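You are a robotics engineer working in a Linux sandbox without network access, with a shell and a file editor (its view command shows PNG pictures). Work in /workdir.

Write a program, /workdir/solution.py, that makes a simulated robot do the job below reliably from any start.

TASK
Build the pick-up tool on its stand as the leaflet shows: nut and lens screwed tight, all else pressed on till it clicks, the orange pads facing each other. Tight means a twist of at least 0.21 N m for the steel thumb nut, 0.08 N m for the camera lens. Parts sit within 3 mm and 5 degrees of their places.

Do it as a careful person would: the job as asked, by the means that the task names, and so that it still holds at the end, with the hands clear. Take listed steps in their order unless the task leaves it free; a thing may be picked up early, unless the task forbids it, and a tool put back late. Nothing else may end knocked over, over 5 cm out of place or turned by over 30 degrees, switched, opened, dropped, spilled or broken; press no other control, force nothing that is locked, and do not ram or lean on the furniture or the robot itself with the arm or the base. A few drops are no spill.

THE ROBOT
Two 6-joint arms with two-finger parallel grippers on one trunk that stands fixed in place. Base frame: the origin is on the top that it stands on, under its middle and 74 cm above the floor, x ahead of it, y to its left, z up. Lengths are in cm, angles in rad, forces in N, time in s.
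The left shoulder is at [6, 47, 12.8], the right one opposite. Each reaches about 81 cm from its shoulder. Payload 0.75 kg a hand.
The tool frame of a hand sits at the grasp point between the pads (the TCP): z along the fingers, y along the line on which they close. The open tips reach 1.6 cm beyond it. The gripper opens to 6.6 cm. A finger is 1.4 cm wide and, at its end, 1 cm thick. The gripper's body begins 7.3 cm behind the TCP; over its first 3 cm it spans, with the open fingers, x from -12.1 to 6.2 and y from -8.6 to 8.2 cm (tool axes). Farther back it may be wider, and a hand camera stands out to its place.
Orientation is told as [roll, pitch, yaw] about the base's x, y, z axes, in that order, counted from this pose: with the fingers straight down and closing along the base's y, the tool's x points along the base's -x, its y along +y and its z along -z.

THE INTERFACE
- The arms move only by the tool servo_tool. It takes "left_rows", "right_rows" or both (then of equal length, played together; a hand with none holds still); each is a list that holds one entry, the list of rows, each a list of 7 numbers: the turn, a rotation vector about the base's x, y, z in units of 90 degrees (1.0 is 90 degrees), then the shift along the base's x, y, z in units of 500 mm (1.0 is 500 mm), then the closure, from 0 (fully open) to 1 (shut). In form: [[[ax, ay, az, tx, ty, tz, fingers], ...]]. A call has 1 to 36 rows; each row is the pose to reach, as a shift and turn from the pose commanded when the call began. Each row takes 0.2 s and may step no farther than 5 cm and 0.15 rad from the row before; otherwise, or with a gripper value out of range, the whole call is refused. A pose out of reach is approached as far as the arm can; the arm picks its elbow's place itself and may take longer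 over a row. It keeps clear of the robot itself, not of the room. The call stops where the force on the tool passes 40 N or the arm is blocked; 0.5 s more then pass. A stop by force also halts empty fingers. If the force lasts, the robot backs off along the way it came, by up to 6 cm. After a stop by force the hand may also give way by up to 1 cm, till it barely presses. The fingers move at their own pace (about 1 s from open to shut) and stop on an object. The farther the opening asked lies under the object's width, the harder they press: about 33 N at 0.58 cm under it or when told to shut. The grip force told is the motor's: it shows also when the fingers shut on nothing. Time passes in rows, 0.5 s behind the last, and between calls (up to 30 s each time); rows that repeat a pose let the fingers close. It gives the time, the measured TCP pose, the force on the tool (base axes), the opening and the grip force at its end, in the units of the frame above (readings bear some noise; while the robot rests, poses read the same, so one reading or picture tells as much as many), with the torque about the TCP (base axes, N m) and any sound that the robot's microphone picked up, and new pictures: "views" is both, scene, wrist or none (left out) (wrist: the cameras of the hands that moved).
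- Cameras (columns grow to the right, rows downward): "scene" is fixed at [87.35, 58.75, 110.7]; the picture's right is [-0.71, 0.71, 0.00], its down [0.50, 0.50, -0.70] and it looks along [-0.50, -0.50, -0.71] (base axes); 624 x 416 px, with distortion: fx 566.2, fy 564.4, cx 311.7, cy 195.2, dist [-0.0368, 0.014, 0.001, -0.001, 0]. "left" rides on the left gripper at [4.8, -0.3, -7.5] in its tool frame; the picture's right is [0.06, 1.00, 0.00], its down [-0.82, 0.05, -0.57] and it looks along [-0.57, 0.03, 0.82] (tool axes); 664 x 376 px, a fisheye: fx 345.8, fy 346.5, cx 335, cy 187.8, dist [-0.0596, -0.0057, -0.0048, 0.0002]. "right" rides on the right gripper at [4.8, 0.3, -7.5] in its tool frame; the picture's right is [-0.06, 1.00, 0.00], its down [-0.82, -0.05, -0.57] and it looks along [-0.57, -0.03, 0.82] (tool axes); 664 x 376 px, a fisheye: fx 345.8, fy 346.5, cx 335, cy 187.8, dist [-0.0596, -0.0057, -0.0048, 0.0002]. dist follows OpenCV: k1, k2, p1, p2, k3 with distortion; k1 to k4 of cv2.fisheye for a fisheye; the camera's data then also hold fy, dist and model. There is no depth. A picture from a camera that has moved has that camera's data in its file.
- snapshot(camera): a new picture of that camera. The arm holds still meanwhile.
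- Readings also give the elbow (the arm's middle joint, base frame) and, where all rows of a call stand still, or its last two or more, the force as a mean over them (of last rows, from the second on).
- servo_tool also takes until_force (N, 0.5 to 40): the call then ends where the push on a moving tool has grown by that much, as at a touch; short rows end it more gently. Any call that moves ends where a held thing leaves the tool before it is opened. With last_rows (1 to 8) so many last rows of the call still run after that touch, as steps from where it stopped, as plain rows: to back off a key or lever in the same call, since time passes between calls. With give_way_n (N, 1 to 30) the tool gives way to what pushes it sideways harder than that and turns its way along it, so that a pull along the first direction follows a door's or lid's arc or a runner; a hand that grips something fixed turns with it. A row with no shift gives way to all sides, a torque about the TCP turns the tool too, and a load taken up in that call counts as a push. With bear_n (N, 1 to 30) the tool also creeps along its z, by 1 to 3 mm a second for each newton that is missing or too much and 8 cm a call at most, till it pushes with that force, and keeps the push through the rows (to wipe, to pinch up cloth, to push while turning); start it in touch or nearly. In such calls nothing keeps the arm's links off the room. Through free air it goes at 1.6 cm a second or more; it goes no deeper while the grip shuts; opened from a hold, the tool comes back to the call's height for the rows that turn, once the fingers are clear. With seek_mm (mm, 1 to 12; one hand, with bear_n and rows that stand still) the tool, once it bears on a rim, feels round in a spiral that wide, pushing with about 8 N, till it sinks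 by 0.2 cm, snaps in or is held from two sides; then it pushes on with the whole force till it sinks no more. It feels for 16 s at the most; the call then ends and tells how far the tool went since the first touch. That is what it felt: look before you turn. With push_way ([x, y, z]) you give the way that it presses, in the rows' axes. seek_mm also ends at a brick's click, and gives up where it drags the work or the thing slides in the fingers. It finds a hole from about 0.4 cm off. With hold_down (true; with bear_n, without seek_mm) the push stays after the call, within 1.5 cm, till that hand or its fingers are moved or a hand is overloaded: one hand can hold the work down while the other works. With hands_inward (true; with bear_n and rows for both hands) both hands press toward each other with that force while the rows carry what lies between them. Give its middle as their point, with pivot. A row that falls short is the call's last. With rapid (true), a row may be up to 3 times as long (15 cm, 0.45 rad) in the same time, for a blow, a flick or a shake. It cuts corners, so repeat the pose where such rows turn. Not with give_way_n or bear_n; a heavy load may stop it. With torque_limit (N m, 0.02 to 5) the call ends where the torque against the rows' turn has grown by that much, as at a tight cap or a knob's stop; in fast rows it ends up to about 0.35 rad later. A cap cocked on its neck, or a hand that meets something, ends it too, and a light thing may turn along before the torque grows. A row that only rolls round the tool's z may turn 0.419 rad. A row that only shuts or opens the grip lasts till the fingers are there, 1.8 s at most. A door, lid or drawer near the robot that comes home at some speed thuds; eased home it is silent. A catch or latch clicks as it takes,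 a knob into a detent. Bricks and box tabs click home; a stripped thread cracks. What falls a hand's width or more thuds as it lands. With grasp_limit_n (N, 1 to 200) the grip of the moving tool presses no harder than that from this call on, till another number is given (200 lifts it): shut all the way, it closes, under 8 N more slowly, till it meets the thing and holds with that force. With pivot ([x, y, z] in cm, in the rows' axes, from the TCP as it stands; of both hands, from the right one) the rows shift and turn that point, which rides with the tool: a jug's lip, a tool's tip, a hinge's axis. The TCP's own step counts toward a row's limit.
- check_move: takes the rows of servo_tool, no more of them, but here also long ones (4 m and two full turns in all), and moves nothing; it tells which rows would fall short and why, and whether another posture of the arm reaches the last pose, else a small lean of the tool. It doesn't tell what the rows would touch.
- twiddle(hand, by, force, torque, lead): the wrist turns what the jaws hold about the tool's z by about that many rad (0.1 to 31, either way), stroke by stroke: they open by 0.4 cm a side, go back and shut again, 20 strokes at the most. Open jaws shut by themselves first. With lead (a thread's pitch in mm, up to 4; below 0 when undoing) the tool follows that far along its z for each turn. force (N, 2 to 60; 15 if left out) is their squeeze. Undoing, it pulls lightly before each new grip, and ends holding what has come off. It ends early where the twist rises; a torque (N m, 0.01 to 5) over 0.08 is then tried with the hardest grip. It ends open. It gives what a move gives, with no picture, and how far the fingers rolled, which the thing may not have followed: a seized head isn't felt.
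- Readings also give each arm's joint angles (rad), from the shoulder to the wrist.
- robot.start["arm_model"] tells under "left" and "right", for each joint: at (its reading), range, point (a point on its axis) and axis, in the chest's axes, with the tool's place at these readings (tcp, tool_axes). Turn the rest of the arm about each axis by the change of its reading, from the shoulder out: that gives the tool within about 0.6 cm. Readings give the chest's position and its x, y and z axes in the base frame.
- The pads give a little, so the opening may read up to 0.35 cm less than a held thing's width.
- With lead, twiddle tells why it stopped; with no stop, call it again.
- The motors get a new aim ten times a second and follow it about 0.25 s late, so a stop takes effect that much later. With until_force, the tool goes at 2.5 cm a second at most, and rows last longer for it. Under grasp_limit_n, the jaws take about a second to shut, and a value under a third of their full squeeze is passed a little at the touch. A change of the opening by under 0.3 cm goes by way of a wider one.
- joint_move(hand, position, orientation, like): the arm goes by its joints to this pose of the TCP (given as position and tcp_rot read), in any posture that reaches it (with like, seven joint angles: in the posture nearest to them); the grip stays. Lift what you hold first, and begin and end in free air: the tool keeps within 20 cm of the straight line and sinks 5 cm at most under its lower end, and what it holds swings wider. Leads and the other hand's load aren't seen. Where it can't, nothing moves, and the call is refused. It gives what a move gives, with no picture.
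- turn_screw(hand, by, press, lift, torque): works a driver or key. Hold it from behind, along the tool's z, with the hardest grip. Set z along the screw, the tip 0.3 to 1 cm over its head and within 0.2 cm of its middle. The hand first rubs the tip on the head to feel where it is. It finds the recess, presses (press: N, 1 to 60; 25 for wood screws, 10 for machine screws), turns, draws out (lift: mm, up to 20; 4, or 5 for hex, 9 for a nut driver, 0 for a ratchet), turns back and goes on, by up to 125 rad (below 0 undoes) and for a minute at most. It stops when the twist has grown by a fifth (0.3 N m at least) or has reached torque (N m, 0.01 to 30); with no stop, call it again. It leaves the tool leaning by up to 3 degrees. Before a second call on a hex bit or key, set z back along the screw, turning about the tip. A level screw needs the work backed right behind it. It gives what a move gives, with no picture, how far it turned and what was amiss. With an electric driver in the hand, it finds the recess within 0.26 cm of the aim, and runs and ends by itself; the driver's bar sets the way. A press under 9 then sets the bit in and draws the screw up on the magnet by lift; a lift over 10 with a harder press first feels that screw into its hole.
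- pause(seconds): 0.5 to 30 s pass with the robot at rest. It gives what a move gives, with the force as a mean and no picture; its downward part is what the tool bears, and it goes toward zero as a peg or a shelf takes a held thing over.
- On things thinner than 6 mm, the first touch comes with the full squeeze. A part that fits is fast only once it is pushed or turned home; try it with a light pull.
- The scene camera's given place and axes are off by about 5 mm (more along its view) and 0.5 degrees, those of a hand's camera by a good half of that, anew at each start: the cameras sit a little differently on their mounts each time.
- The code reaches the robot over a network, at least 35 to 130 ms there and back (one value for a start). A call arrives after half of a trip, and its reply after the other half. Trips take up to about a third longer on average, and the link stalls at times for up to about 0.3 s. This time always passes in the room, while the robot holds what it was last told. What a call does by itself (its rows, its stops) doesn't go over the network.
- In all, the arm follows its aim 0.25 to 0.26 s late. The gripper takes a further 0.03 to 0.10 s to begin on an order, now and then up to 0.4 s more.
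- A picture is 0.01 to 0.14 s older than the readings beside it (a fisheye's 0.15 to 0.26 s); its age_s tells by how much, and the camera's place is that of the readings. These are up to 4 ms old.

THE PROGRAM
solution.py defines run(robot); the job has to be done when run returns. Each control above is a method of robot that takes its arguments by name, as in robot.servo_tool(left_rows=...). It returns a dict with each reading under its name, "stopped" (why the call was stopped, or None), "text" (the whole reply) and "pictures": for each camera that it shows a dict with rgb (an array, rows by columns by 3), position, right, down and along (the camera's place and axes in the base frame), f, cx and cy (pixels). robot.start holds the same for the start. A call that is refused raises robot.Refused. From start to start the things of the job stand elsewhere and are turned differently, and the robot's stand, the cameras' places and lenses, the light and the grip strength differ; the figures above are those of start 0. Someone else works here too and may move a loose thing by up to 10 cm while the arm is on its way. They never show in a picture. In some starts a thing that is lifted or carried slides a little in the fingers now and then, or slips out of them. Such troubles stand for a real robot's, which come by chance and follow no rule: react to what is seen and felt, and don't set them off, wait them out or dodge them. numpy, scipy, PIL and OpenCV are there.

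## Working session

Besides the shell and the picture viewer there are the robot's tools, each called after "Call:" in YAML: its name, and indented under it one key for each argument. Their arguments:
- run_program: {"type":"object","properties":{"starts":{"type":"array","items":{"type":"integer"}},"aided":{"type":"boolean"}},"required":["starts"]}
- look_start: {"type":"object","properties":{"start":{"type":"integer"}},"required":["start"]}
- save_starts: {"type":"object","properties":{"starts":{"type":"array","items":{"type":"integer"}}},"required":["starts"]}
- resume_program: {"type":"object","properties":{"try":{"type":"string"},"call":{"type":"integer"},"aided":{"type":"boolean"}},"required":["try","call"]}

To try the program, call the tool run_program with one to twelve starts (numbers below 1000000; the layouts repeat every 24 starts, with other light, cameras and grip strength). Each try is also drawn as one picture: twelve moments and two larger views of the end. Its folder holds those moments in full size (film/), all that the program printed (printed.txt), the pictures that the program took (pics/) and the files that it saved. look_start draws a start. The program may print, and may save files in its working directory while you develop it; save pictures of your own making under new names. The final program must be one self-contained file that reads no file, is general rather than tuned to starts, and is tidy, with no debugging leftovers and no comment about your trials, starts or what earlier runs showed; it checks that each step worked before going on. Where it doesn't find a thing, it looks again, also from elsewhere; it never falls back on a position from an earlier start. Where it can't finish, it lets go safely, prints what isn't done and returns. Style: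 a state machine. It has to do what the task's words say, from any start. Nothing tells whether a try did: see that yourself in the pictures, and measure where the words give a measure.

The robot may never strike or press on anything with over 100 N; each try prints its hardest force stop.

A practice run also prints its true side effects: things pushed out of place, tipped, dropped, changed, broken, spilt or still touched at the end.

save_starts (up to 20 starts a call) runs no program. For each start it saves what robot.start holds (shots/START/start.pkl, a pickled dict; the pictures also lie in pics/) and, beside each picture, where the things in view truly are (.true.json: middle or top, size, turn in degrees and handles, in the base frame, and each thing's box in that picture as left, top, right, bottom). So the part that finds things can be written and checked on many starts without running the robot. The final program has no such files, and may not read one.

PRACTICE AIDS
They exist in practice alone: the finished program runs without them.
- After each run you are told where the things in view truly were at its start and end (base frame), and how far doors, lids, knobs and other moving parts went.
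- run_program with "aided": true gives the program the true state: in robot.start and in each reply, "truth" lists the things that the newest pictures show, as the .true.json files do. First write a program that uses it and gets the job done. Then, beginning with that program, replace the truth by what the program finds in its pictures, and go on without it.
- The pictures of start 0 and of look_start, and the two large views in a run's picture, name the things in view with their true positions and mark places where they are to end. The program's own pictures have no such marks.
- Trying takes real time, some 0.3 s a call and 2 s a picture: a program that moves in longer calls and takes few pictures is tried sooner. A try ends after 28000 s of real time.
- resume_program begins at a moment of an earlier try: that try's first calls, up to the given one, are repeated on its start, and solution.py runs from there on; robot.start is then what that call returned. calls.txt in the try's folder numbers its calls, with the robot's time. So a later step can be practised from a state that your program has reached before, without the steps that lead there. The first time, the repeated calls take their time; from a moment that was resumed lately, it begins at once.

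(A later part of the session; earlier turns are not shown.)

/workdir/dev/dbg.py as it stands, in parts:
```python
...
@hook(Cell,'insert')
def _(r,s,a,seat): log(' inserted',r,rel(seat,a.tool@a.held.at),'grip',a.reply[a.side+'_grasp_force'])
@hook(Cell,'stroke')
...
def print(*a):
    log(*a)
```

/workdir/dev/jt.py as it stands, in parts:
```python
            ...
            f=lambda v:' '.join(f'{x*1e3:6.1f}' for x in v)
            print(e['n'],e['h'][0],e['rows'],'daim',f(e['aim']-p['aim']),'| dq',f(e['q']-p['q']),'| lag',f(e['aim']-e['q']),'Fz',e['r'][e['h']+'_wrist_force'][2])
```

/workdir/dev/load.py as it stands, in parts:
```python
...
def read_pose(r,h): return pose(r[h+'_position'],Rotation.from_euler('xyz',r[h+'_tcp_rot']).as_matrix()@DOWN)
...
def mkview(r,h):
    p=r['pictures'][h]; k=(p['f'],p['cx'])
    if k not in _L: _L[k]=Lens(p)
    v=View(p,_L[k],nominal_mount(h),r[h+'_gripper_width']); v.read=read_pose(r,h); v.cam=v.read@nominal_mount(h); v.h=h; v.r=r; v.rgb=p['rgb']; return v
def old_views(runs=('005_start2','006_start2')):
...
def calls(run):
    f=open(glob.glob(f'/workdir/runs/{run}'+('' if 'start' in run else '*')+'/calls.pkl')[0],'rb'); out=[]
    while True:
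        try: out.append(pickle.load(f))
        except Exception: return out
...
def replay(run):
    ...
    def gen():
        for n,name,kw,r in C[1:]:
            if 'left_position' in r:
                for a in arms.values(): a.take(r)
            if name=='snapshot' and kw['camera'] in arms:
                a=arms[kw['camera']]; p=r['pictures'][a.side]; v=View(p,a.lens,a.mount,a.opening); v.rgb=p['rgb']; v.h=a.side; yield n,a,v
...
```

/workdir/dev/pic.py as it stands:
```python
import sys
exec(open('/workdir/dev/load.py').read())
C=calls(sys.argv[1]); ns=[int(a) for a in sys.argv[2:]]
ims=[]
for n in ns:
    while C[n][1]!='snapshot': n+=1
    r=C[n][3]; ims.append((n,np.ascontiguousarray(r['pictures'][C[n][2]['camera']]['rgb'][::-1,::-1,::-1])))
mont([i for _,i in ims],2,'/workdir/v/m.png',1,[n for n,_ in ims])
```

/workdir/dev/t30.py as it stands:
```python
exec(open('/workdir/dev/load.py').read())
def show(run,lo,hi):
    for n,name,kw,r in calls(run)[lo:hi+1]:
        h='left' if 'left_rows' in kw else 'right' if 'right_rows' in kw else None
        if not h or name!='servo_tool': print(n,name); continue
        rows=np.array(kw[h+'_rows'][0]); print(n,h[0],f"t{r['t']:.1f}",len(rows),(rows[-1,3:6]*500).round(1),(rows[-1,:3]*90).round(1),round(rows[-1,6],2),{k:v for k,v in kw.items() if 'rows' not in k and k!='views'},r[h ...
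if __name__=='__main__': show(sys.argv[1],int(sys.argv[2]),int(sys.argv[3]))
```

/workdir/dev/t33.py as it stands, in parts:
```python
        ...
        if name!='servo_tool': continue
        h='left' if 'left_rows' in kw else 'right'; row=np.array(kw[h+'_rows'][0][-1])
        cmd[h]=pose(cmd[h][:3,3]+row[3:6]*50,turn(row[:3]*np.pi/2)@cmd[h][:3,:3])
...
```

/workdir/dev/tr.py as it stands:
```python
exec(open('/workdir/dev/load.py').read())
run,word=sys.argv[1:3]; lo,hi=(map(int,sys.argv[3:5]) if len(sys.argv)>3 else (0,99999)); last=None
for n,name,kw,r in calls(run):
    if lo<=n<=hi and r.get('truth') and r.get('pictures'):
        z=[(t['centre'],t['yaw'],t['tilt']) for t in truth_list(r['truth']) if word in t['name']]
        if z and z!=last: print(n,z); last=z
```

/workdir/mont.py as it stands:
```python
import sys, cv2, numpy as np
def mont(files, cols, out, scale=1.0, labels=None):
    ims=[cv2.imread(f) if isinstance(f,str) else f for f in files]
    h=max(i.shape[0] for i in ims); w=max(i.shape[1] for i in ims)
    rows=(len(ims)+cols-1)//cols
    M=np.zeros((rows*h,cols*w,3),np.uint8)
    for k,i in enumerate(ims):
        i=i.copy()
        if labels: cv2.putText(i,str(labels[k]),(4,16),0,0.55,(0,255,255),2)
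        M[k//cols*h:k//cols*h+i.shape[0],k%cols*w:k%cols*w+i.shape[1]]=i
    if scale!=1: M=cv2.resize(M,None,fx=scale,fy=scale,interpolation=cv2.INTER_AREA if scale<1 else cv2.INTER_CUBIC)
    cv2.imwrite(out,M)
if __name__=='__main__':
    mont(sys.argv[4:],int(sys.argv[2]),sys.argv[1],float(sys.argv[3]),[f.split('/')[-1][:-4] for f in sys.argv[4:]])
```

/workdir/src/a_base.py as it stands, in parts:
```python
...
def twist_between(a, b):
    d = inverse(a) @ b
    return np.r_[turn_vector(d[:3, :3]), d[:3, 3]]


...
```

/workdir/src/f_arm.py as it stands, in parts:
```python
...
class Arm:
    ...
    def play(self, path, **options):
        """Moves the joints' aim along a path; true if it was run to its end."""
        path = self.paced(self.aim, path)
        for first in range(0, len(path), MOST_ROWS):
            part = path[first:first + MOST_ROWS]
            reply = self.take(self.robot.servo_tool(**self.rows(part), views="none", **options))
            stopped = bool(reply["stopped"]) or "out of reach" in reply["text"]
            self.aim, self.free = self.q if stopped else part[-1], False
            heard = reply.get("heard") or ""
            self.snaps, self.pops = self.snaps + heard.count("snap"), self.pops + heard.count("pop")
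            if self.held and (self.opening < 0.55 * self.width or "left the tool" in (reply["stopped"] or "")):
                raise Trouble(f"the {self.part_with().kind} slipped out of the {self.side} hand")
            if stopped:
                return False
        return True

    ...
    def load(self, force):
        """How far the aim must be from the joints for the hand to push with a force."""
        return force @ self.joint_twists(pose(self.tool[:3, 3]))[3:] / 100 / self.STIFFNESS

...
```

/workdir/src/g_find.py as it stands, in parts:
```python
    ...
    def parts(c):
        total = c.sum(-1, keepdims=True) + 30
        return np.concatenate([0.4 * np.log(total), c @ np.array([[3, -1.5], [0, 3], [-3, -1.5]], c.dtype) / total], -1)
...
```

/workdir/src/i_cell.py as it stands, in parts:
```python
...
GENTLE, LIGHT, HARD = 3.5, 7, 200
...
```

```bash
cd /workdir
grep -v " see " runs/041_start1/log.txt | grep -v merit | cut -c1-230
```

```text
[28 60s] SURVEY missing ['stand']
[28 60s]  sightings 0.92 stan1.21(13,-6,0.0,t0) stan1.02(12,-6,-0.0,t4)
[32 70s]  sightings 1.1 stan1.23(12,-6,0.1,t0)
[36 75s] == state31 real 98s plate [ 9. 24.] l c11.3 w3.80 37/0>-106/0 (4s)
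[59 105s]  sink True  19.7/51 18.5/41 13.9/19 13.4/3 13.4/5 9.7/2 7.3/4 7.2/8 2.1/7 -0.5/9 xy [0.  0.9]
[61 111s]  inserted False [ 0.4  0.5  1.6  0.2  0.3 -0.8] grip 24.6
[64 114s] CHECK plate CHOOSE sup0.75 [ 0.8  0.3 -1.  -0.3 -0.2 -0.2] true [12.8, -6.0] z4.3 yaw-90.0 tilt0
[66 114s] == state63 real 148s nut [39. 17.] l c6.1 w2.75 75/0>-31/0 (1s)
[94 153s]  sink False  18.4/6 16.5/10 13.9/7 12.9/3 8.8/19 5.6/12 3.6/7 3.6/7 2.1/4 0.8/5 0.7/5 0.7/5 0.7/5 0.7/5 0.7/5 xy [ 0.4 -0.3]
[95 153s]  inserted False [ 0.3  0.2  5.1 -1.1 -0.   0.1] grip 25.2
[98 156s] CHECK nut TIGHTEN sup0.61 [-0.1 -0.3  5.7 -0.1 -0.1  0.1] true [12.7, -6.0] z7.3 yaw-52.0 tilt0
[100 159s]  range [-2.8   1.53] at -0.87
[113 177s]  stroke 4.33/4.33 False sq18 tw0.08 at [-0.1  2.2 -5.2]
[119 188s]  stroke 4.31/4.33 False sq18 tw0.08 at [-0.5  0.2  0.3]
[127 203s]  stroke 4.32/4.33 False sq18 tw0.08 at [ 0.2  0.5 -0.7]
[137 219s]  stroke 4.32/4.33 False sq18 tw0.08 at [ 0.2  1.  -0.3]
[145 233s]  stroke 4.32/4.33 False sq18 tw0.08 at [-0.6  0.9 -1.2]
[152 245s]  stroke 4.32/4.33 False sq18 tw0.08 at [ 0.8 -0.7  0.6]
[162 261s]  stroke 4.32/4.33 False sq18 tw0.08 at [ 0.5 -0.2 -0.2]
[170 275s]  stroke 4.32/4.33 False sq18 tw0.08 at [0.5 0.7 0. ]
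[178 289s]   !  stopped in row 11 (left hand): the torque grew by the amount asked
[179 290s]  stroke 4.00/4.33 True sq18 tw0.08 at [ 0.   1.2 -3. ]
[190 308s]   !  stopped in row 11 (left hand): the torque grew by the amount asked
[191 308s]  stroke 0.38/1.00 True sq200 tw0.26 at [-0.2  1.  -3.1]
[196 317s]   !  stopped in row 11 (left hand): the torque grew by the amount asked
[197 318s]  stroke 0.37/1.00 True sq200 tw0.26 at [ 4.   1.3 -1.1]
[200 320s] CHECK nut CHOOSE sup0.62 [ 0.1 -0.1  0.1 -0.5  0.2  0.2] true [12.7, -6.0] z6.7 yaw-73.0 tilt0
[204 327s] == state199 real 390s blue coupling [ 35. -24.] r c5.7 w1.39 165/12>-31/12 (5s)
[231 366s]   ! snap 
[231 366s]  sink True SNAP 24.1/23 21.7/17 19.0/12 16.3/8 13.8/9 12.2/2 10.5/3 10.0/1 8.2/3 7.8/3 6.6/2 6.4/2 3.1/1 xy [0.1 0.1]
[231 366s]  inserted True [-0.  -0.1  1.6 -0.9  0.4 -0. ] grip 24.5
[234 369s] CHECK blue coupling CHOOSE sup0.57 [-0.4  0.1  0.1 -0.7  0.1 -0. ] true [9.0, -6.8] z5.1 yaw98.0 tilt1
[236 369s] == state233 real 439s red coupling [ 32. -29.] r c7.3 w1.39 161/12>-16/12 (2s)
[262 410s]   ! snap 
[262 410s]  sink True SNAP 20.1/6 17.0/15 15.7/10 13.6/9 12.3/5 10.5/4 10.4/5 8.4/4 8.0/5 7.2/4 6.5/5 6.5/5 2.3/3 xy [0.2 0.2]
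[262 410s]  inserted True [-0.2 -0.2  0.8  0.2  0.4 -0.2] grip 25.2
[265 413s] CHECK red coupling CHOOSE sup0.56 [-0.2  0.5 -0.4  0.1 -0.2 -0.2] true [8.9, -3.5] z5.1 yaw-170.0 tilt1
[267 413s] == state264 real 495s vacuum block [ 25. -54.] r c4.7 w1.80 -113/-0>89/0 (1s)
[291 452s]   ! snap 
[291 452s]  sink True SNAP 19.4/64 16.7/31 15.4/11 12.8/18 11.9/7 9.1/7 7.7/8 6.5/5 3.8/4 2.3/3 1.3/6 xy [0.4 0.4]
[291 452s]  inserted True [-0.4  0.4 -0.2 -0.2  0.   0.1] grip 25.0
[294 456s] CHECK vacuum block CHOOSE sup0.70 [-0.4  0.5  0.1  0.4 -0.4  0.3] true [16.0, -12.2] z5.1 yaw-90.0 tilt0
[296 456s] == state293 real 539s gripper body [  2. -19.] r c5.4 w2.62 -46/0>89/-0 (1s)
[320 492s]   ! snap 
[320 492s]  sink True SNAP 17.5/15 16.8/15 12.4/21 11.3/13 10.3/7 9.6/20 6.9/12 5.1/4 3.0/2 1.9/1 1.0/2 xy [-0.1  0.2]
[320 492s]  inserted True [-0.2 -0.1 -0.5  0.2  0.1 -0.3] grip 24.5
[323 496s] CHECK gripper body CHOOSE sup0.52 [-0.2  0.4 -0.2  0.3 -0.4 -0.4] true [10.9, -12.2] z5.1 yaw-90.0 tilt0
[327 501s] == state322 real 592s camera [23. 21.] l c4.5 w4.02 -105/-0>-1/-0 (5s)
[330 507s]  reset_aim
[356 539s]   ! snap 
[356 539s]  sink True SNAP 20.7/47 18.8/27 17.8/13 15.1/7 11.1/15 10.3/3 6.6/23 6.6/22 6.6/18 3.7/4 1.7/3 1.7/4 1.5/4 0.7/3 xy [0.3 0. ]
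[356 539s]  inserted True [ 0.  -0.3 -0.8 -0.1  0.2 -0.1] grip 25.0
[359 543s] CHECK camera CHOOSE sup0.65 [ 0.1 -0.3 -0.8  0.1  0.2 -0.2] true [12.8, 0.6] z5.1 yaw90.0 tilt0
[363 548s] == state358 real 646s lens [23. -7.] r c8.3 w3.87 16/-0>-1/-0 (7s)
[390 582s]  sink False  16.1/8 14.3/9 12.6/6 10.7/3 8.7/1 6.5/7 3.6/3 2.1/2 2.2/2 2.2/2 1.8/2 1.8/2 1.7/1 xy [0.1 0. ]
[391 582s]  inserted False [-0.1 -0.   3.4 -0.1 -0.3 -0.1] grip 3.7
[394 586s] CHECK lens TIGHTEN sup0.47 [-0.6 -0.4  3.7  0.5  0.5 -0.1] true [12.8, 0.6] z9.8 yaw-124.0 tilt0
[396 589s]  range [0.46 2.36] at 1.46
[407 602s]  stroke 1.89/1.90 False sq7 tw0.05 at [-0.4 -0.4 -0.9]
[415 612s]  stroke 1.89/1.90 False sq7 tw0.05 at [ 0.1 -0.4  0.1]
[422 622s]  stroke 1.88/1.90 False sq7 tw0.05 at [-0.2 -0.6  0.6]
[428 629s]   ! pop 
[431 634s]  stroke 1.89/1.90 False sq7 tw0.05 at [ 0.3 -0.2 -0.5]
[439 644s]  stroke 1.88/1.90 False sq7 tw0.05 at [-0.1 -0.7 -1.4]
[447 654s]  stroke 1.89/1.90 False sq7 tw0.05 at [ 0.2 -0.4  0.2]
[456 666s]  stroke 1.89/1.90 False sq7 tw0.05 at [ 0.6  0.9 -0.8]
[464 676s]  stroke 1.88/1.90 False sq7 tw0.05 at [-0.2 -0.5 -1.5]
[472 687s]  stroke 1.89/1.90 False sq7 tw0.05 at [0.1 0.6 0.3]
[479 697s]  stroke 1.89/1.90 False sq7 tw0.05 at [0.5 0.3 0.5]
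[486 705s]   !  stopped in row 3 (right hand): the torque grew by the amount asked
[487 706s]  stroke 0.35/1.90 True sq7 tw0.05 at [-0.1 -0.4 -0.5]
[499 721s]   !  stopped in row 9 (right hand): the torque grew by the amount asked
[500 722s]  stroke 0.28/1.00 True sq14 tw0.11 at [ 0.8 -0.2 -0.4]
[507 729s]   !  stopped in row 3 (right hand): the torque grew by the amount asked
[508 730s]  stroke 0.04/1.00 True sq14 tw0.11 at [-0.2  0.7  0. ]
[511 734s] CHECK lens CHOOSE sup0.44 [ 0.   0.  -0.  -0.1  0.  -0.1] true [12.8, 0.6] z9.5 yaw-124.0 tilt0
[511 734s] == state510 real 885s RESEAT (0s)
[521 747s]   ! snap 
[527 754s]   ! pop 
[528 756s]   ! snap 
[537 766s]  press 24  4.4/13 4.3/13 4.3/14 4.3/14 4.3/14 4.2/14 4.2/15 4.0/15 4.0/15 4.1/12 xy [-1.2  0.1]
[543 770s] == state539 real 940s cup [ 31. -17.] r c3.9 w1.82 65/-0>179/0 (3s)
[555 791s]  reset_aim
[569 805s]  sink True  18.3/8 15.5/25 13.8/15 11.6/6 10.5/4 8.0/5 5.1/8 4.8/6 1.5/4 0.6/2 xy [ 0.  -0.2]
[570 805s]  inserted False [ 0.2  1.2 -2.  -1.4 -2.7 -0.1] grip 4.3
[573 808s] CHECK cup PRESS sup0.55 [ 0.2  0.4 -0.1  0.   0.  -0.1] true [16.1, -10.6] z10.6 yaw174.0 tilt0
[581 819s]   ! snap 
[581 819s]  sink True SNAP 14.2/28 12.8/19 11.6/10 10.0/5 7.2/3 6.2/6 5.0/5 xy [ 0.2 -0.5]
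[584 822s] CHECK cup CHOOSE sup0.54 [ 0.2  0.4 -0.5 -0.2 -0.2 -0.1] true [16.0, -10.6] z10.5 yaw174.0 tilt0
[586 822s] == state583 real 1006s cup [ 27. -25.] r c4.0 w1.82 15/-0>44/-0 (2s)
[612 859s]  sink True  22.7/15 19.5/11 17.8/4 17.7/1 13.8/2 11.6/14 9.6/5 7.6/3 5.7/4 4.0/6 0.6/5 -0.8/3 xy [ 0.3 -0. ]
[613 859s] Trouble: the cup does not go in.
[632 880s]  sink True  22.9/31 18.8/9 17.3/3 15.9/13 14.3/3 12.0/7 10.6/5 8.2/3 4.8/8 4.0/1 0.7/8 -0.0/2 xy [-0.1  0.1]
[633 880s]  inserted False [ 1.6  1.3 -0.9 -6.  -3.7 -0. ] grip 3.8
[636 883s] CHECK cup PRESS sup0.62 [ 0.8  0.8 -0.4  0.2  0.4 -0. ] true [16.1, -13.8] z10.6 yaw-29.0 tilt0
[643 893s]   ! snap 
[643 893s]  sink True SNAP 13.6/17 12.2/7 8.6/12 7.6/10 6.3/9 5.7/4 xy [ 0.  -0.4]
[646 896s] CHECK cup CHOOSE sup0.69 [ 0.5  0.6 -2.9  0.9  1.6 -0. ] true [16.1, -13.8] z10.5 yaw-29.0 tilt0
[650 896s] == state645 real 1099s finger [ 23. -35.] r c5.5 w1.38 -113/-12>89/-12 (1s)
[676 940s]   ! snap 
[676 940s]  sink True SNAP 19.5/50 15.2/23 14.1/22 10.7/10 10.1/8 6.7/3 4.4/4 2.6/4 1.3/6 1.4/9 0.0/7 xy [-0.5  0.5]
[676 940s]  inserted True [-0.5 -0.5 -1.5  0.4  0.5  0.2] grip 4.5
[679 943s] CHECK finger CHOOSE sup0.70 [ 0.1 -0.1 -0.4  0.1 -0.2 -0.4] true [11.0, -10.8] z9.1 yaw-90.0 tilt0
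[681 943s] == state678 real 1155s finger [  9. -21.] r c8.2 w1.38 42/-24>89/-24 (1s)
[706 977s]   ! snap 
[706 977s]  sink True SNAP 17.6/10 16.6/8 14.8/6 11.8/10 10.7/8 9.4/10 7.0/7 5.5/5 2.9/6 2.4/9 0.8/6 xy [0.1 0.6]
[706 977s]  inserted True [ 0.6 -0.1 -0.7 -0.1  0.3  0. ] grip 4.2
[709 981s] CHECK finger CHOOSE sup0.77 [-0.1  0.1 -0.4 -0.1  0.2 -0.2] true [10.9, -13.7] z9.1 yaw90.0 tilt0
[713 987s] == state708 real 1203s ring light [32. 16.] l c8.4 w5.78 -148/-0>-1/-0 (5s)
[745 1029s]  sink True  30.5/32 26.2/12 25.2/2 22.2/5 20.9/5 20.0/4 15.9/8 15.4/3 13.1/1 12.9/1 9.9/2 9.4/3 7.3/3 6.3/2 5.8/4 2.1/2 1.7/3 -0.4/5 xy [ 0.5 -0.2]
[746 1029s]  inserted False [-0.2  0.1 -1.6 -0.3 -0.3  0.1] grip 5.2
[749 1033s] CHECK ring light PRESS sup0.67 [-0.3  0.   3.9 -0.4 -0.2  0.1] true [12.8, 0.6] z12.0 yaw66.0 tilt0
[761 1048s]  sink False  15.6/10 11.8/11 9.3/8 8.5/8 8.3/8 6.2/5 6.1/5 6.1/5 5.7/5 5.7/5 5.7/5 xy [ 0.3 -0.4]
[763 1050s]   ! snap 
[764 1051s]  press 21 SNAP 9.7/5 8.9/5 5.8/8 5.8/7 xy [ 0.4 -0.6]
[767 1054s] CHECK ring light CHOOSE sup0.68 [-0.1 -0.   2.3 -0.7 -0.3  0.1] true [12.8, 0.6] z11.5 yaw67.0 tilt1
[771 1061s] == state766 real 1313s diffuser [ 19. -22.] r c9.2 w5.77 -58/12>-1/13 (7s)
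[795 1090s]   ! snap 
[795 1090s]  sink True SNAP 21.3/49 16.8/8 16.7/8 13.3/9 13.0/8 11.2/12 8.2/12 4.4/4 3.2/9 2.2/2 xy [0.  0.2]
[795 1090s]  inserted True [ 0.2  0.1  0.7 -0.3  0.1 -0. ] grip 4.6
[798 1093s] CHECK diffuser CHOOSE sup0.81 [-0.2  0.1 -0.4  0.1  0.  -0. ] true [12.8, 0.6] z12.4 yaw-113.0 tilt0
[798 1093s] == state797 real 1358s PARK (0s)
[800 1098s] The tool is built.
[800 1098s] END real 1362
```

```bash
cd /workdir && grep -v " see " runs/041_start0/log.txt | cut -c1-200 | sed -n 8,62p
```

```text
[58 124s]  inserted False [ 0.6 -0.5  5.2 -0.3 -0.4 -0.1] grip 33.3
[61 128s] CHECK plate CHOOSE sup0.73 [ 0.4  0.4  0.7  0.1 -0.3 -0.5] true [22.3, 1.0] z4.3 yaw89.0 tilt0
[63 128s] == state60 real 173s nut [ 15. -27.] r c4.5 w2.75 -34/0>-0/0 (1s)
[66 134s]  merit nut 1.3
[69 138s]  merit nut 1.07
[74 145s]   !  stopped in row 8 (right hand): the held thing left the tool
[74 145s] Trouble: the nut slipped out of the right hand.
[80 153s]  sightings 0.92 nut1.28(20,-19,-0.4,t0)
[84 156s]  sightings 1.1 nut1.30(19,-19,-0.6,t0)
[86 156s] == state83 real 205s nut [ 19. -19.] r c4.5 w2.75 30/-0>-0/0 (1s)
[89 161s]  merit nut 1.13
[92 164s]  merit nut 0.99
[110 185s]  sink True  19.6/27 18.3/24 15.2/1 15.1/4 12.3/7 10.7/7 7.2/12 4.4/13 3.5/5 2.2/13 -1.0/3 xy [ 0.  -0.3]
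[111 185s]  inserted False [ 0.1 -0.4  3.9  0.2  0.5 -0. ] grip 32.8
[114 190s]  merit nut 0.37
[116 192s] CHECK nut TIGHTEN sup0.50 [-1.1 -0.7 -0.6  0.2 -0.3 -0. ] true [22.3, 1.0] z6.7 yaw-131.0 tilt180
[118 196s]  range [-2.8  2.8] at 1.22
[126 209s]  stroke 5.59/5.60 False sq18 tw0.08 at [ 0.2 -0.5 -0.9]
[135 227s]  stroke 5.59/5.60 False sq18 tw0.08 at [-0.1 -0.5 -0.6]
[144 245s]  stroke 5.58/5.60 False sq18 tw0.08 at [ 0.   0.2 -1.2]
[151 262s]  stroke 5.58/5.60 False sq18 tw0.08 at [-0.2 -1.6 -0.2]
[159 279s]  stroke 5.59/5.60 False sq18 tw0.08 at [-1.  -2.7 -1. ]
[168 297s]  stroke 5.59/5.60 False sq18 tw0.08 at [-1.3 -2.5 -1.5]
[177 315s]  stroke 5.59/5.60 False sq18 tw0.08 at [-1.  -1.9 -1.4]
[185 332s]  stroke 5.59/5.60 False sq18 tw0.08 at [-0.5 -2.4 -1.2]
[193 349s]   !  stopped in row 6 (right hand): the torque grew by the amount asked
[194 349s]  stroke 0.18/1.00 True sq200 tw0.26 at [-1.3 -2.2 -3.7]
[203 365s]  stroke 1.00/1.00 False sq200 tw0.26 at [-1.  -0.7 -1.4]
[210 380s]  stroke 1.00/1.00 False sq200 tw0.24 at [-1.3 -1.4 -0.3]
[219 395s]  stroke 1.01/1.00 False sq200 tw0.22 at [ 0.1 -1.7 -1.9]
[225 408s]  stroke 1.00/1.00 False sq200 tw0.22 at [ 0.4 -0.8  0.4]
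[235 425s]  stroke 1.00/1.00 False sq200 tw0.22 at [-0.5 -1.2 -0.9]
[244 442s]  stroke 0.99/1.00 False sq200 tw0.22 at [0.4 0.8 0.2]
[250 455s]  stroke 0.99/1.00 False sq200 tw0.22 at [ 0.2  0.1 -0.8]
[259 470s]  stroke 0.99/1.00 False sq200 tw0.22 at [ 0.  -0.2 -0.4]
[266 485s]  stroke 1.00/1.00 False sq200 tw0.22 at [0.5 0.6 0.4]
[275 502s]  stroke 1.00/1.00 False sq200 tw0.22 at [-0.3 -1.4 -0.8]
[282 516s]  stroke 1.00/1.00 False sq200 tw0.22 at [ 1.2 -0.2 -0.3]
[292 533s]  stroke 1.00/1.00 False sq200 tw0.22 at [-0.3 -2.4 -3.7]
[298 546s]  stroke 0.99/1.00 False sq200 tw0.22 at [-0.1  0.5  0.1]
[299 548s] Trouble: the nut does not get tight.
[303 552s] CHECK nut TIGHTEN sup0.51 [-0.9 -0.4 -3.7  2.5  3.8 -0. ] true [22.3, 1.0] z6.7 yaw-131.0 tilt180
[305 558s]  range [-2.8  2.8] at -1.84
[310 570s]  stroke 5.58/5.60 False sq18 tw0.08 at [-5.6 -0.7 -2.8]
[319 588s]  stroke 5.57/5.60 False sq18 tw0.08 at [-1.3 -0.9 -1.7]
[326 603s]  stroke 5.57/5.60 False sq18 tw0.08 at [-0.7 -1.7  0.4]
[336 621s]  stroke 5.57/5.60 False sq18 tw0.08 at [-0.8 -0.9 -2.2]
[343 637s]  stroke 5.57/5.60 False sq18 tw0.08 at [-0.4 -1.1 -0.1]
[352 655s]  stroke 5.57/5.60 False sq18 tw0.08 at [-0.7 -2.  -2.8]
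[361 673s]  stroke 5.58/5.60 False sq18 tw0.08 at [ 0.9 -0.4  0.1]
[367 688s]  stroke 5.57/5.60 False sq18 tw0.08 at [-0.6 -0.2  0.4]
[377 707s]  stroke 1.01/1.00 False sq200 tw0.26 at [-1.  -1.1 -1.4]
[386 725s]  stroke 0.99/1.00 False sq200 tw0.24 at [ 0.5 -0.5 -1.4]
[392 739s]  stroke 1.00/1.00 False sq200 tw0.22 at [0.4 0.4 0.5]
[401 755s]  stroke 1.00/1.00 False sq200 tw0.22 at [-0.3 -1.7 -2.4]
```

```bash
cd /workdir && python3 dev/t30.py 041_start0 69 76; echo; grep -v " see " runs/041_start2/log.txt | grep -v merit | cut -c1-200 | sed -n '/camera \[/,$p'; echo; python3 dev/t30.py 041_start1 420 432
```

```text
69 snapshot
70 r t140.1 9 [  0.1   1.2 -18.1] [ 0.6  0.  -0.5] 0.4 {} [14.55, -27.43, 1.98] [ -1.6  -1.4 -32.1] F [0.6, 1.9, 4.8] 3.96 0.0  
71 r t141.1 1 [0. 0. 0.] [0. 0. 0.] 1.0 {'grasp_limit_n': 200} [14.54, -27.46, 1.94] [ -1.7  -1.5 -32.3] F [1.0, 0.0, 4.4] 2.65 32.8  
72 r t142.6 5 [ 2.5  4.4 36. ] [ 1.2 -0.7 -0.2] 1.0 {} [14.53, -27.65, 4.98] [ -1.8  -1.7 -32.3] F [0.2, -1.5, -7.3] 2.65 33.2  
73 check_move
74 r t144.8 15 [ 78.2 281.4  67.3] [-1.4  0.9 34.6] 1.0 {} [19.33, -13.06, 9.44] [ -3.   -1.  -16.6] F [2.5, 10.3, -0.1] 0.0 26.5  stopped in row 8 (right hand): the held thing left
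75 r t146.6 1 [0. 0. 0.] [0. 0. 0.] 0.83 {'grasp_limit_n': 200} [19.3, -13.18, 9.38] [ -3.   -1.  -16.7] F [0.1, 0.6, 1.0] 1.1 0.1  
76 r t149.4 11 [ 0.8  6.1 39.9] [ 1.6 -0.4  0.3] 0.83 {} [19.23, -12.99, 12.83] [ -2.1  -0.8 -16.7] F [-1.6, -0.4, -6.5] 1.1 0.1  

[367 573s] == state362 real 664s camera [42. 19.] l c4.9 w4.02 34/-0>-1/-0 (4s)
[393 606s]   ! snap 
[393 606s]  sink True SNAP 20.9/50 18.9/25 17.9/23 15.1/17 14.1/4 11.2/18 8.1/18 6.2/12 4.6/2 3.7/4 2.3/6 1.4/6 0.1/4 xy [ 0.3 -0.3]
[393 606s]  inserted True [ 0.3 -0.3 -1.4  0.9  0.9 -0.3] grip 32.3
[396 609s] CHECK camera CHOOSE sup0.64 [ 0.5  0.1 -0.9 -0.4  0.1  0.1] true [12.7, 0.6] z5.1 yaw-90.0 tilt0
[400 616s] == state395 real 716s lens [28.  5.] r c6.2 w3.87 149/-0>-1/-1 (6s)
[425 655s]  sink True  17.0/11 15.1/6 13.6/3 10.2/14 10.0/10 7.7/7 5.4/6 3.4/5 2.2/3 2.1/4 -0.1/5 xy [-0.3  0.4]
[426 655s]  inserted False [ 0.1 -0.3  1.3  0.3 -0.  -0.1] grip 2.8
[429 659s] CHECK lens TIGHTEN sup0.48 [ 0.4 -0.3  3.5 -0.6  0.3 -0.1] true [12.7, 0.6] z9.8 yaw167.0 tilt0
[431 662s]  range [0.44 2.34] at 1.44
[437 670s]   ! pop 
[440 674s]  stroke 1.89/1.90 False sq7 tw0.05 at [-0.6 -1.7 -0.1]
[449 686s]  stroke 1.88/1.90 False sq7 tw0.05 at [-0.2 -0.7 -1.8]
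[458 698s]  stroke 1.88/1.90 False sq7 tw0.05 at [-0.2 -0.5 -1.8]
[466 709s]  stroke 1.89/1.90 False sq7 tw0.05 at [-0.3 -0.3 -1.1]
[474 720s]   !  stopped in row 5 (right hand): the torque grew by the amount asked
[475 721s]  stroke 1.87/1.90 True sq7 tw0.05 at [-1.  -0.8 -2.8]
[487 742s]  stroke 0.99/1.00 False sq14 tw0.11 at [0.1 0.8 0.1]
[494 752s]   ! snap 
[495 753s]  stroke 1.89/1.90 False sq7 tw0.05 at [ 0.6 -0.7 -1.2]
[502 762s]  stroke 1.90/1.90 False sq7 tw0.05 at [-1.5 -0.9 -1.1]
[511 774s]  stroke 1.90/1.90 False sq7 tw0.05 at [ 0.7  0.2 -0.8]
[517 783s]   ! pop 
[518 784s]  stroke 1.89/1.90 False sq7 tw0.05 at [-0.3 -0.4  0.2]
[526 794s]   ! snap stopped in row 3 (right hand): the torque grew by the amount asked
[527 794s]   ! pop 
[527 794s]  stroke 0.87/1.90 True sq7 tw0.05 at [-0.1  1.2 -0.1]
[535 804s]   !  stopped in row 3 (right hand): the torque grew by the amount asked
[536 805s]  stroke 0.07/1.00 True sq14 tw0.11 at [ 0.7  0.7 -0.1]
[543 813s]   !  stopped in row 3 (right hand): the torque grew by the amount asked
[544 813s]  stroke 0.04/1.00 True sq14 tw0.11 at [ 0.4 -0.7 -1. ]
[547 817s] CHECK lens CHOOSE sup0.48 [ 0.1  0.1  0.3 -0.3 -0.2  0. ] true [12.7, 0.6] z9.5 yaw165.0 tilt0
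[547 817s] == state546 real 954s RESEAT (0s)
[557 831s]   ! snap 
[564 839s]   ! pop 
[576 854s]  press 24  12.3/30 12.3/30 12.2/30 12.2/29 12.1/26 12.0/24 11.6/23 11.5/20 11.8/15 8.5/10 xy [-0.5 -0.9]
[578 858s] == state578 real 1011s RESEAT (0s)
[580 863s] Not mounted: cup, cup, finger, finger, ring light, diffuser
[580 863s] Not all the mounted parts are clicked in.
[580 863s] END real 1014

420 r t618.9 2 [-0.3 -2.3 -8.9] [-1.2  0.1  0. ] 1.0 {'grasp_limit_n': 7} [11.77, 1.29, 11.96] [ 3.5 -0.6 55.2] F [-0.9, 3.4, 8.8] 3.8 6.5  
421 r t621.2 5 [0. 0. 0.] [  -4.     5.4 -108.7] 1.0 {'torque_limit': 0.05} [11.79, 1.49, 11.79] [  0.    3.8 -52.7] F [1.0, 4.1, 7.9] 3.8 6.8  
422 r t622.0 1 [0.3 2.3 8.9] [ 1.3 -0.2  1. ] 1.0 {} [11.79, 1.48, 11.79] [  0.    3.8 -52.7] F [0.4, 10.7, 3.2] 3.8 6.2  
423 r t622.9 1 [0. 0. 0.] [0. 0. 0.] 0.26 {} [11.84, 1.47, 11.78] [  0.    3.8 -52.7] F [0.0, 6.4, 1.4] 4.92 0.1  
424 r t624.9 7 [-0.  -0.2  4.1] [  3.9  -8.1 107.5] 0.26 {} [11.83, 1.35, 12.54] [ 3.8 -1.4 55. ] F [-1.8, -10.1, -0.1] 4.92 0.2  
425 r t625.8 2 [ 0.2  0.4 -2. ] [-0.1 -0.  -0. ] 0.26 {} [11.83, 1.35, 12.32] [ 3.7 -1.2 55.2] F [-2.2, -11.7, -2.5] 4.92 0.0  
426 r t626.9 2 [ 0.2  0.4 -2. ] [-0.1 -0.  -0.1] 0.26 {} [11.92, 1.34, 12.1] [ 3.3 -1.  55.2] F [-1.8, -13.8, -3.2] 4.92 0.1  
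427 r t627.9 2 [-0.2  0.5 -2. ] [-0.1  0.1 -0.1] 0.26 {} [11.9, 1.41, 11.95] [ 3.4 -1.1 55.2] F [-2.1, -9.4, -1.2] 4.92 0.0  
428 r t629.4 1 [0. 0. 0.] [0. 0. 0.] 1.0 {'grasp_limit_n': 7} [11.96, 1.5, 11.82] [ 3.7 -1.  55.1] F [-1.6, -6.7, 0.0] 3.84 6.8 pop 
429 r t630.4 2 [-0.3 -2.4 -9. ] [-1.2  0.2  0. ] 1.0 {'grasp_limit_n': 7} [11.95, 1.51, 11.81] [ 3.7 -1.  55.1] F [-0.6, -1.6, 6.4] 3.84 7.2  
430 r t632.8 5 [0. 0. 0.] [  -4.     5.6 -108.6] 1.0 {'torque_limit': 0.05} [11.94, 1.4, 11.61] [ -0.3   3.6 -53.1] F [0.8, 3.3, 8.5] 3.81 6.7  
431 r t633.5 1 [0.3 2.4 9. ] [ 1.3 -0.2  1. ] 1.0 {} [11.94, 1.39, 11.61] [ -0.3   3.5 -53.1] F [-0.7, -3.0, 0.8] 3.81 6.0  
432 r t634.4 1 [0. 0. 0.] [0. 0. 0.] 0.26 {} [11.95, 1.61, 11.63] [  0.2   3.9 -52.9] F [0.4, 3.5, -0.4] 4.94 0.1  
```

```bash
cd /workdir && grep -v " see " runs/041_start7/log.txt | grep -v -E "stroke|stopped in row" | cut -c1-190 | sed -n '/blue coupling \[/,$p' | grep -v -E "inserted|merit (blue|red|vac|grip|cam|lens|cup)" | head -75
```

```text
[282 409s] == state279 real 472s blue coupling [  8. -35.] r c9.1 w1.39 87/24>-14/24 (1s)
[309 445s]   ! snap 
[309 445s]  sink True SNAP 24.0/39 21.6/15 19.3/4 16.7/8 15.2/6 14.3/7 13.1/11 12.1/10 9.8/9 9.2/9 8.8/9 8.7/10 5.6/8 5.1/9 xy [0.9 0. ]
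[312 448s] CHECK blue coupling CHOOSE sup0.66 [ 0.2  1.2 -0.5 -0.2 -0.5 -0.2] true [9.0, -6.8] z5.2 yaw-49.0 tilt2
[314 448s] == state311 real 526s red coupling [ 34. -11.] r c8.1 w1.39 85/12>-14/12 (2s)
[342 487s]   ! snap 
[342 487s]  sink True SNAP 22.4/18 19.7/3 19.3/7 14.2/16 13.8/7 13.0/13 10.9/7 9.7/4 9.1/5 7.9/5 7.4/6 6.6/6 6.1/7 5.6/5 1.6/4 xy [0.  0.4]
[345 490s] CHECK red coupling CHOOSE sup0.68 [-0.2 -0.6  0.6  0.3  1.3 -0.3] true [8.9, -3.4] z5.1 yaw11.0 tilt0
[347 490s] == state344 real 585s vacuum block [ 27. -13.] r c4.7 w1.80 -63/-0>91/0 (1s)
[371 526s]   ! snap 
[371 526s]  sink True SNAP 18.2/18 15.7/5 14.3/7 13.1/8 10.5/6 8.4/6 7.5/9 5.1/7 2.8/4 2.3/4 1.3/9 xy [0.3 0.9]
[374 530s] CHECK vacuum block CHOOSE sup0.77 [-0.4  0.1  0.   0.4 -0.2  0.3] true [16.1, -12.2] z5.1 yaw-89.0 tilt0
[376 530s] == state373 real 626s gripper body [ 36. -35.] r c5.0 w2.62 -119/0>91/-0 (1s)
[406 578s]  sink True  18.2/22 16.9/14 14.7/5 13.7/1 9.2/22 7.5/17 6.6/12 6.6/9 5.7/5 4.3/17 3.0/27 1.9/35 1.7/34 1.2/29 0.1/19 xy [-0.   1.9]
[407 579s]   ! snap 
[408 580s]  press 18 SNAP 1.6/19 0.2/8 0.2/8 xy [0.  0.8]
[411 584s] CHECK gripper body CHOOSE sup0.57 [-0.2 -0.3 -0.   0.3  0.4 -0.4] true [11.0, -12.2] z5.1 yaw90.0 tilt0
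[415 589s] == state410 real 689s camera [17. 23.] l c4.7 w4.02 30/-0>1/-0 (6s)
[441 621s]   ! snap 
[441 621s]  sink True SNAP 21.5/58 18.5/29 16.6/26 14.1/2 11.4/13 10.2/7 8.8/3 5.8/6 5.4/3 2.1/4 1.9/4 1.4/7 0.9/8 xy [ 0.8 -0.1]
[444 625s] CHECK camera CHOOSE sup0.67 [ 0.2  0.1 -0.6 -0.4  0.1 -0.1] true [12.7, 0.6] z5.1 yaw90.0 tilt0
[446 625s] == state443 real 739s lens [29. 30.] l c7.2 w3.87 -70/0>1/-0 (1s)
[471 658s]  sink True  17.1/40 15.9/19 10.9/17 9.3/11 8.1/10 6.2/6 4.3/2 2.4/3 1.4/4 1.3/4 -1.0/4 xy [-0.4 -0.1]
[475 662s] CHECK lens TIGHTEN sup0.48 [-0.1  0.4  3.5 -0.1 -0.4  0.2] true [12.7, 0.6] z9.8 yaw12.0 tilt0
[477 666s]  range [-2.35 -0.65] at -1.45
[485 675s]   ! pop 
[596 822s] CHECK lens CHOOSE sup0.48 [-0.1  0.   0.1  0.1 -0.2  0.1] true [12.7, 0.6] z9.5 yaw12.0 tilt0
[596 822s] == state595 real 972s RESEAT (0s)
[608 842s]   ! snap 
[614 849s]   ! pop 
[617 853s]   ! snap 
[618 854s]  press 24 SNAP 8.5/5 7.5/5 7.5/5 xy [-0.3 -0.4]
[624 858s] == state620 real 1017s cup [ 28. -24.] r c3.9 w1.82 80/-0>-179/0 (4s)
[649 894s]  sink True  22.0/12 19.2/6 16.5/10 15.2/5 13.0/5 12.4/6 8.4/9 6.7/7 3.7/7 3.6/9 0.1/9 xy [-0.9 -0.4]
[653 897s] CHECK cup PRESS sup0.70 [-0.1  0.4 -0.   0.1 -0.1 -0.4] true [16.1, -10.6] z10.6 yaw74.0 tilt0
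[660 907s]   ! snap 
[660 907s]  sink True SNAP 14.8/15 12.8/3 9.9/7 8.3/4 7.1/3 5.1/2 xy [ 0.2 -0. ]
[663 910s] CHECK cup CHOOSE sup0.60 [ 0.1  0.7 -2.1 -0.3 -0.2 -0.4] true [16.1, -10.6] z10.5 yaw75.0 tilt0
[665 910s] == state662 real 1082s cup [ -0. -12.] r c10.3 w1.82 43/0>46/-0 (3s)
[692 954s]  sink True  22.0/21 20.2/10 17.4/9 16.5/2 13.2/4 12.2/2 9.3/7 7.8/6 6.9/10 5.3/9 1.8/12 1.6/11 -0.6/10 xy [ 0.9 -0.6]
[696 957s] CHECK cup PRESS sup0.69 [ 0.7  0.9 -3.   1.4  1.7 -0.4] true [16.1, -13.7] z10.5 yaw-90.0 tilt0
[701 965s]   ! snap 
[701 965s]  sink True SNAP 13.8/21 12.8/12 10.3/10 8.4/14 xy [ 1.  -0.9]
[704 968s] CHECK cup CHOOSE sup0.70 [ 0.8  0.8 -3.3  1.4  1.9 -0.4] true [16.1, -13.8] z10.5 yaw-89.0 tilt0
[708 968s] == state703 real 1154s finger [24. -5.] r c5.5 w1.38 41/-0>90/0 (1s)
[711 972s]  merit finger 0.5
[711 972s] Trouble: the finger is not where it was.
[716 979s]  sightings 0.92 fing1.16(24,-5,0.2,t84) fing1.16(24,-5,4.5,t179)
[720 984s]  sightings 1.1 fing1.17(22,-7,5.2,t178) fing1.14(21,-8,0.2,t84)
[722 984s] == state719 real 1178s finger [ 38. -27.] r c8.0 w1.38 53/-24>90/-24 (2s)
[725 993s]  merit finger 1.37
[728 999s]  merit finger 1.29
[748 1027s]   ! snap 
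[748 1027s]  sink True SNAP 20.1/4 17.4/10 15.4/8 13.8/9 11.2/3 9.2/5 7.5/3 6.5/2 2.8/8 2.3/8 2.2/1 -0.6/2 xy [-0.1 -0.1]
[751 1031s] CHECK finger CHOOSE sup0.75 [-0.  -0.1 -0.2  0.2 -0.4  0.2] true [11.0, -10.8] z9.1 yaw-90.0 tilt0
[753 1031s] == state750 real 1235s finger [22. -7.] r c10.4 w1.40 -50/0>160/0 MOVE to [30.96 -0.01  4.44] up-1.0 (6s)
[756 1041s]  merit finger 0.29
[756 1041s] Trouble: the finger is not where it was.
[761 1047s]  sightings 0.92 fing1.07(22,-7,4.4,t180) fing1.06(24,-5,0.4,t90) fing1.06(23,-5,4.5,t179)
[765 1053s]  sightings 1.1 fing1.11(22,-7,5.2,t178)
[767 1053s] == state764 real 1272s finger [22. -7.] r c21.5 w1.40 -49/36>-19/36 MOVE to [25.   -2.98  4.43] up-1.0 (8s)
[770 1063s]  merit finger 1.04
[773 1069s]  merit finger 1.23
[775 1076s] Trouble: the grip on the finger failed.
[781 1083s]  sightings 0.92 fing1.14(22,-7,4.5,t180) fing1.11(25,-4,0.8,t84) fing1.05(24,-5,4.5,t180) fing0.93(16,-14,5.1,t0)
[785 1088s]  sightings 1.1 fing1.16(22,-6,4.7,t178) fing1.10(21,-7,0.7,t90)
[789 1098s] == state784 real 1316s finger [22. -6.] l c10.1 w1.41 -50/0>-50/0 MOVE to [31.04  0.    4.44] up-1.0 (10s)
[792 1104s]  reset_aim
[794 1106s]  merit finger 1.05
[797 1110s]  merit finger 0.79
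[798 1115s] Trouble: the hand did not get down to the finger.
[805 1127s]  sightings 0.92 fing1.09(22,-7,0.4,t90) fing1.07(22,-7,4.5,t179) fing0.97(24,-5,4.2,t180)
[809 1133s]  sightings 1.1 fing1.16(24,-5,5.0,t177) fing1.13(25,-4,0.2,t84)
[811 1133s] == state808 real 1371s finger [24. -5.] r c10.8 w1.38 130/-12>130/-12 MOVE to [25.03 -0.03  4.43] up-1.0 (12s)
[814 1147s]  merit finger 0.63
```

```bash
cd /workdir && cat > dev/t32.py <<'E'
exec(open('/workdir/dev/load.py').read())
for run in sys.argv[1:]:
    C=calls(run); print(run); prev=None
    for n,name,kw,r in C:
        if 'left_position' not in r: continue
        if name=='servo_tool':
            h='left' if 'left_rows' in kw else 'right'
            if kw.get('grasp_limit_n')==7 and len(kw[h+'_rows'][0])==1 and abs(r[h+'_gripper_width']-3.8)<.2:
                a,b=read_pose(prev,h),read_pose(r,h); d=twist_between(a,b)
                print(n,'tool-frame shift mm',(d[3:]*10).round(1),'turn',np.degrees(d[:3]).round(1),'F',np.subtract(r[h+'_wrist_force'],prev[h+'_wrist_force']).round(0),r[h+'_gripper_width'],r[h+'_grasp_force'],f"{r['t']-prev['t']:.1f}s",r.get('heard') or '')
            elif r.get('heard') and 'pop' in r['heard']: print(n,'   other',r['heard'],len(kw[h+'_rows'][0]),{k:v for k,v in kw.items() if 'rows' not in k and k!='views'})
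        prev=r
E
python3 dev/t32.py 041_start1 041_start2 041_start7 040_start0 | cut -c1-150; python3 dev/tr.py 041_start7 "gripper finger" 0 720 | head -20
```

```text
041_start1
404 tool-frame shift mm [ 0.  -0.   0.7] turn [0.1 0.1 0. ] F [ 0.  1. -0.] 3.81 6.8 1.6s 
412 tool-frame shift mm [0.7 0.1 3.1] turn [ 0.2  0.5 -0. ] F [ 0. -0.  0.] 3.85 6.5 1.5s 
419 tool-frame shift mm [1.2 0.1 1.1] turn [0.1 0.5 0. ] F [-2. -1.  2.] 3.8 6.6 1.5s 
428 tool-frame shift mm [-1.1 -0.1  1.3] turn [-0.3  0.1  0.1] F [0. 3. 1.] 3.84 6.8 1.5s pop
436 tool-frame shift mm [-0.1  0.2 -0.1] turn [-0.1  0.  -0.1] F [0. 4. 2.] 3.82 6.7 1.6s 
444 tool-frame shift mm [-0.4  0.1  0.5] turn [ 0.  -0.1 -0. ] F [0. 7. 3.] 3.87 6.7 1.5s 
453 tool-frame shift mm [ 0.9 -0.3  2.6] turn [ 0.3  0.7 -0. ] F [-0. -8. -1.] 3.84 6.6 1.8s 
461 tool-frame shift mm [-0.2  0.1  0.4] turn [-0.   0.1  0. ] F [-0.  4.  2.] 3.82 6.6 1.5s 
469 tool-frame shift mm [-0.1 -0.5  0.4] turn [0.1 0.1 0.1] F [-1. -4. -1.] 3.82 6.7 1.3s 
476 tool-frame shift mm [-0.2  0.2  0.8] turn [-0.   0.1 -0.1] F [-0. -4.  1.] 3.86 6.3 1.7s 
484 tool-frame shift mm [-0.2  0.   0.5] turn [0.  0.1 0. ] F [ 1. -0.  2.] 3.8 6.9 1.5s 
497 tool-frame shift mm [-0.   0.5  0.6] turn [-0.   0.1 -0.1] F [1. 6. 1.] 3.79 6.8 1.5s 
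505 tool-frame shift mm [ 1.1 -1.1  2. ] turn [ 0.4  0.5 -0. ] F [-0. -2.  0.] 3.86 4.5 1.5s 
527    other pop 3 {}
041_start2
437 tool-frame shift mm [-0.8  0.3  0.2] turn [ 0.1 -0.1  0.1] F [ 0. -0.  1.] 3.83 8.9 1.5s pop
446 tool-frame shift mm [-1.1  0.5 -0.1] turn [-0.2 -0.2 -0. ] F [ 1.  4. -0.] 3.86 7.1 1.6s 
455 tool-frame shift mm [-0.1  0.1  0.8] turn [0.  0.1 0. ] F [0. 2. 2.] 3.8 8.2 1.6s 
463 tool-frame shift mm [ 0.1 -0.4  1.7] turn [0.1 0.5 0.1] F [-0. -3. -1.] 3.8 8.3 1.8s 
472 tool-frame shift mm [ 0.5 -0.4  0.7] turn [0.2 0.3 0.1] F [ 1. -1. -0.] 3.85 4.9 1.6s 
484 tool-frame shift mm [0.6 0.1 0.4] turn [0.  0.2 0. ] F [1. 7. 3.] 3.85 8.4 1.5s 
492 tool-frame shift mm [0.8 0.4 0.5] turn [-0.   0.4  0. ] F [-1. -5.  1.] 3.78 5.3 1.7s 
499 tool-frame shift mm [-0.6 -0.7  0.2] turn [ 0.2  0.  -0.1] F [1. 4. 0.] 3.84 4.1 1.6s 
508 tool-frame shift mm [-0.7  0.6  0.1] turn [-0.1 -0.2 -0. ] F [-1. -2. -2.] 3.84 4.2 1.5s 
515 tool-frame shift mm [-0.8  0.3  0.4] turn [ 0.  -0.2 -0.1] F [-0.  0.  1.] 3.82 6.3 1.5s 
517    other pop 5 {'torque_limit': 0.05}
524 tool-frame shift mm [-0.6 -0.3 -0.1] turn [ 0.  -0.1 -0. ] F [-1. -1.  1.] 3.8 6.9 1.5s 
527    other pop 1 {}
533 tool-frame shift mm [0.1 0.3 1.1] turn [-0.1  0.1  0.1] F [-0. -1. -1.] 3.82 8.7 1.8s 
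541 tool-frame shift mm [0.  0.6 0.7] turn [-0.2  0.1  0. ] F [-1.  1.  0.] 3.84 8.3 1.6s 
564    other pop 3 {}
041_start7
485 tool-frame shift mm [-0.3  0.   1.3] turn [-0.1 -0.2  0. ] F [ 1. -4.  1.] 3.83 5.8 1.6s pop
492 tool-frame shift mm [ 0.2 -1.1 -0.3] turn [ 0.2 -0.  -0.2] F [ 0. -1.  1.] 3.82 5.5 1.6s 
501 tool-frame shift mm [ 0.7 -0.7  0.2] turn [ 0.1  0.1 -0.1] F [-0. -4.  0.] 3.81 6.6 1.6s 
508 tool-frame shift mm [ 0.2 -1.   0.2] turn [0.3 0.  0. ] F [-1. -8.  2.] 3.82 6.0 1.5s 
517 tool-frame shift mm [-0.2 -0.4 -0.2] turn [ 0.1 -0.1  0. ] F [ 1. -2.  1.] 3.87 5.7 1.6s 
525 tool-frame shift mm [ 0.6 -0.8  1. ] turn [ 0.1  0.1 -0.1] F [ 0. -2.  0.] 3.86 6.1 1.7s 
533 tool-frame shift mm [-0.3  0.7  1.1] turn [-0.3 -0.3 -0. ] F [-1.  4. -1.] 3.82 6.3 1.6s 
541 tool-frame shift mm [-0.4 -0.2  0.5] turn [ 0.1 -0.3 -0.3] F [ 0. -5.  1.] 3.79 6.2 1.8s 
549 tool-frame shift mm [-0.3  0.1  2.1] turn [-0.3 -0.4 -0.2] F [ 1.  4. -1.] 3.83 6.5 2.0s 
557 tool-frame shift mm [-0.   0.1  0.1] turn [-0.1 -0.1  0. ] F [-0. -3.  0.] 3.86 5.9 1.8s 
565 tool-frame shift mm [-0.1 -0.4  0.1] turn [ 0.1 -0.1  0.1] F [ 1. -3.  1.] 3.83 6.0 1.6s 
573 tool-frame shift mm [ 1.7 -1.   0. ] turn [ 0.4  0.4 -0.1] F [ 1. -5.  2.] 3.79 6.6 1.8s 
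580 tool-frame shift mm [0.3 0.1 0.5] turn [ 0.  -0.2 -0.3] F [-0. -8.  3.] 3.78 6.2 1.6s 
590 tool-frame shift mm [-1.   0.3  2. ] turn [-0.2 -0.4  0. ] F [-0.  1. -0.] 3.8 6.2 2.0s 
614    other pop 3 {}
040_start0
794    other pop 5 {}
998 tool-frame shift mm [-0.2  0.3 -0. ] turn [-0.1 -0.1 -0.1] F [2. 3. 0.] 3.78 8.0 0.8s 
1017    other pop 2 {}
1018 tool-frame shift mm [0. 0. 0.] turn [0. 0. 0.] F [-1. -2. -1.] 3.81 8.2 0.8s 
1033 tool-frame shift mm [ 1.  -0.6 -0. ] turn [0.1 0.2 0. ] F [3. 6. 3.] 3.83 4.6 1.5s 
1042 tool-frame shift mm [-0.2  0.1  0.2] turn [-0.1 -0.1  0.1] F [ 3.  2. -0.] 3.84 6.0 1.4s 
1050 tool-frame shift mm [0.1 0.1 0.1] turn [ 0.  -0.1 -0. ] F [-0. -0.  1.] 3.82 5.7 1.5s 
1059 tool-frame shift mm [-0.7  0.1  1.2] turn [ 0.  -0.3  0.1] F [0. 1. 1.] 3.83 7.5 1.6s 
1072 tool-frame shift mm [ 0.4 -0.1  0.2] turn [-0.   0.1  0. ] F [3. 3. 1.] 3.86 6.9 1.4s 
1080 tool-frame shift mm [-0.4 -0.9 -0.1] turn [ 0.2 -0.1 -0. ] F [2. 6. 4.] 3.86 8.0 1.4s 
1103    other pop 3 {}
1179    other snap, pop 3 {}
0 [([24.5, -5.2, 2.2], -140.0, 0), ([38.3, -27.6, 2.2], -127.0, 0)]
81 [([23.0, -6.5, 0.6], -140.0, 84), ([38.3, -27.6, 2.2], -127.0, 0)]
```

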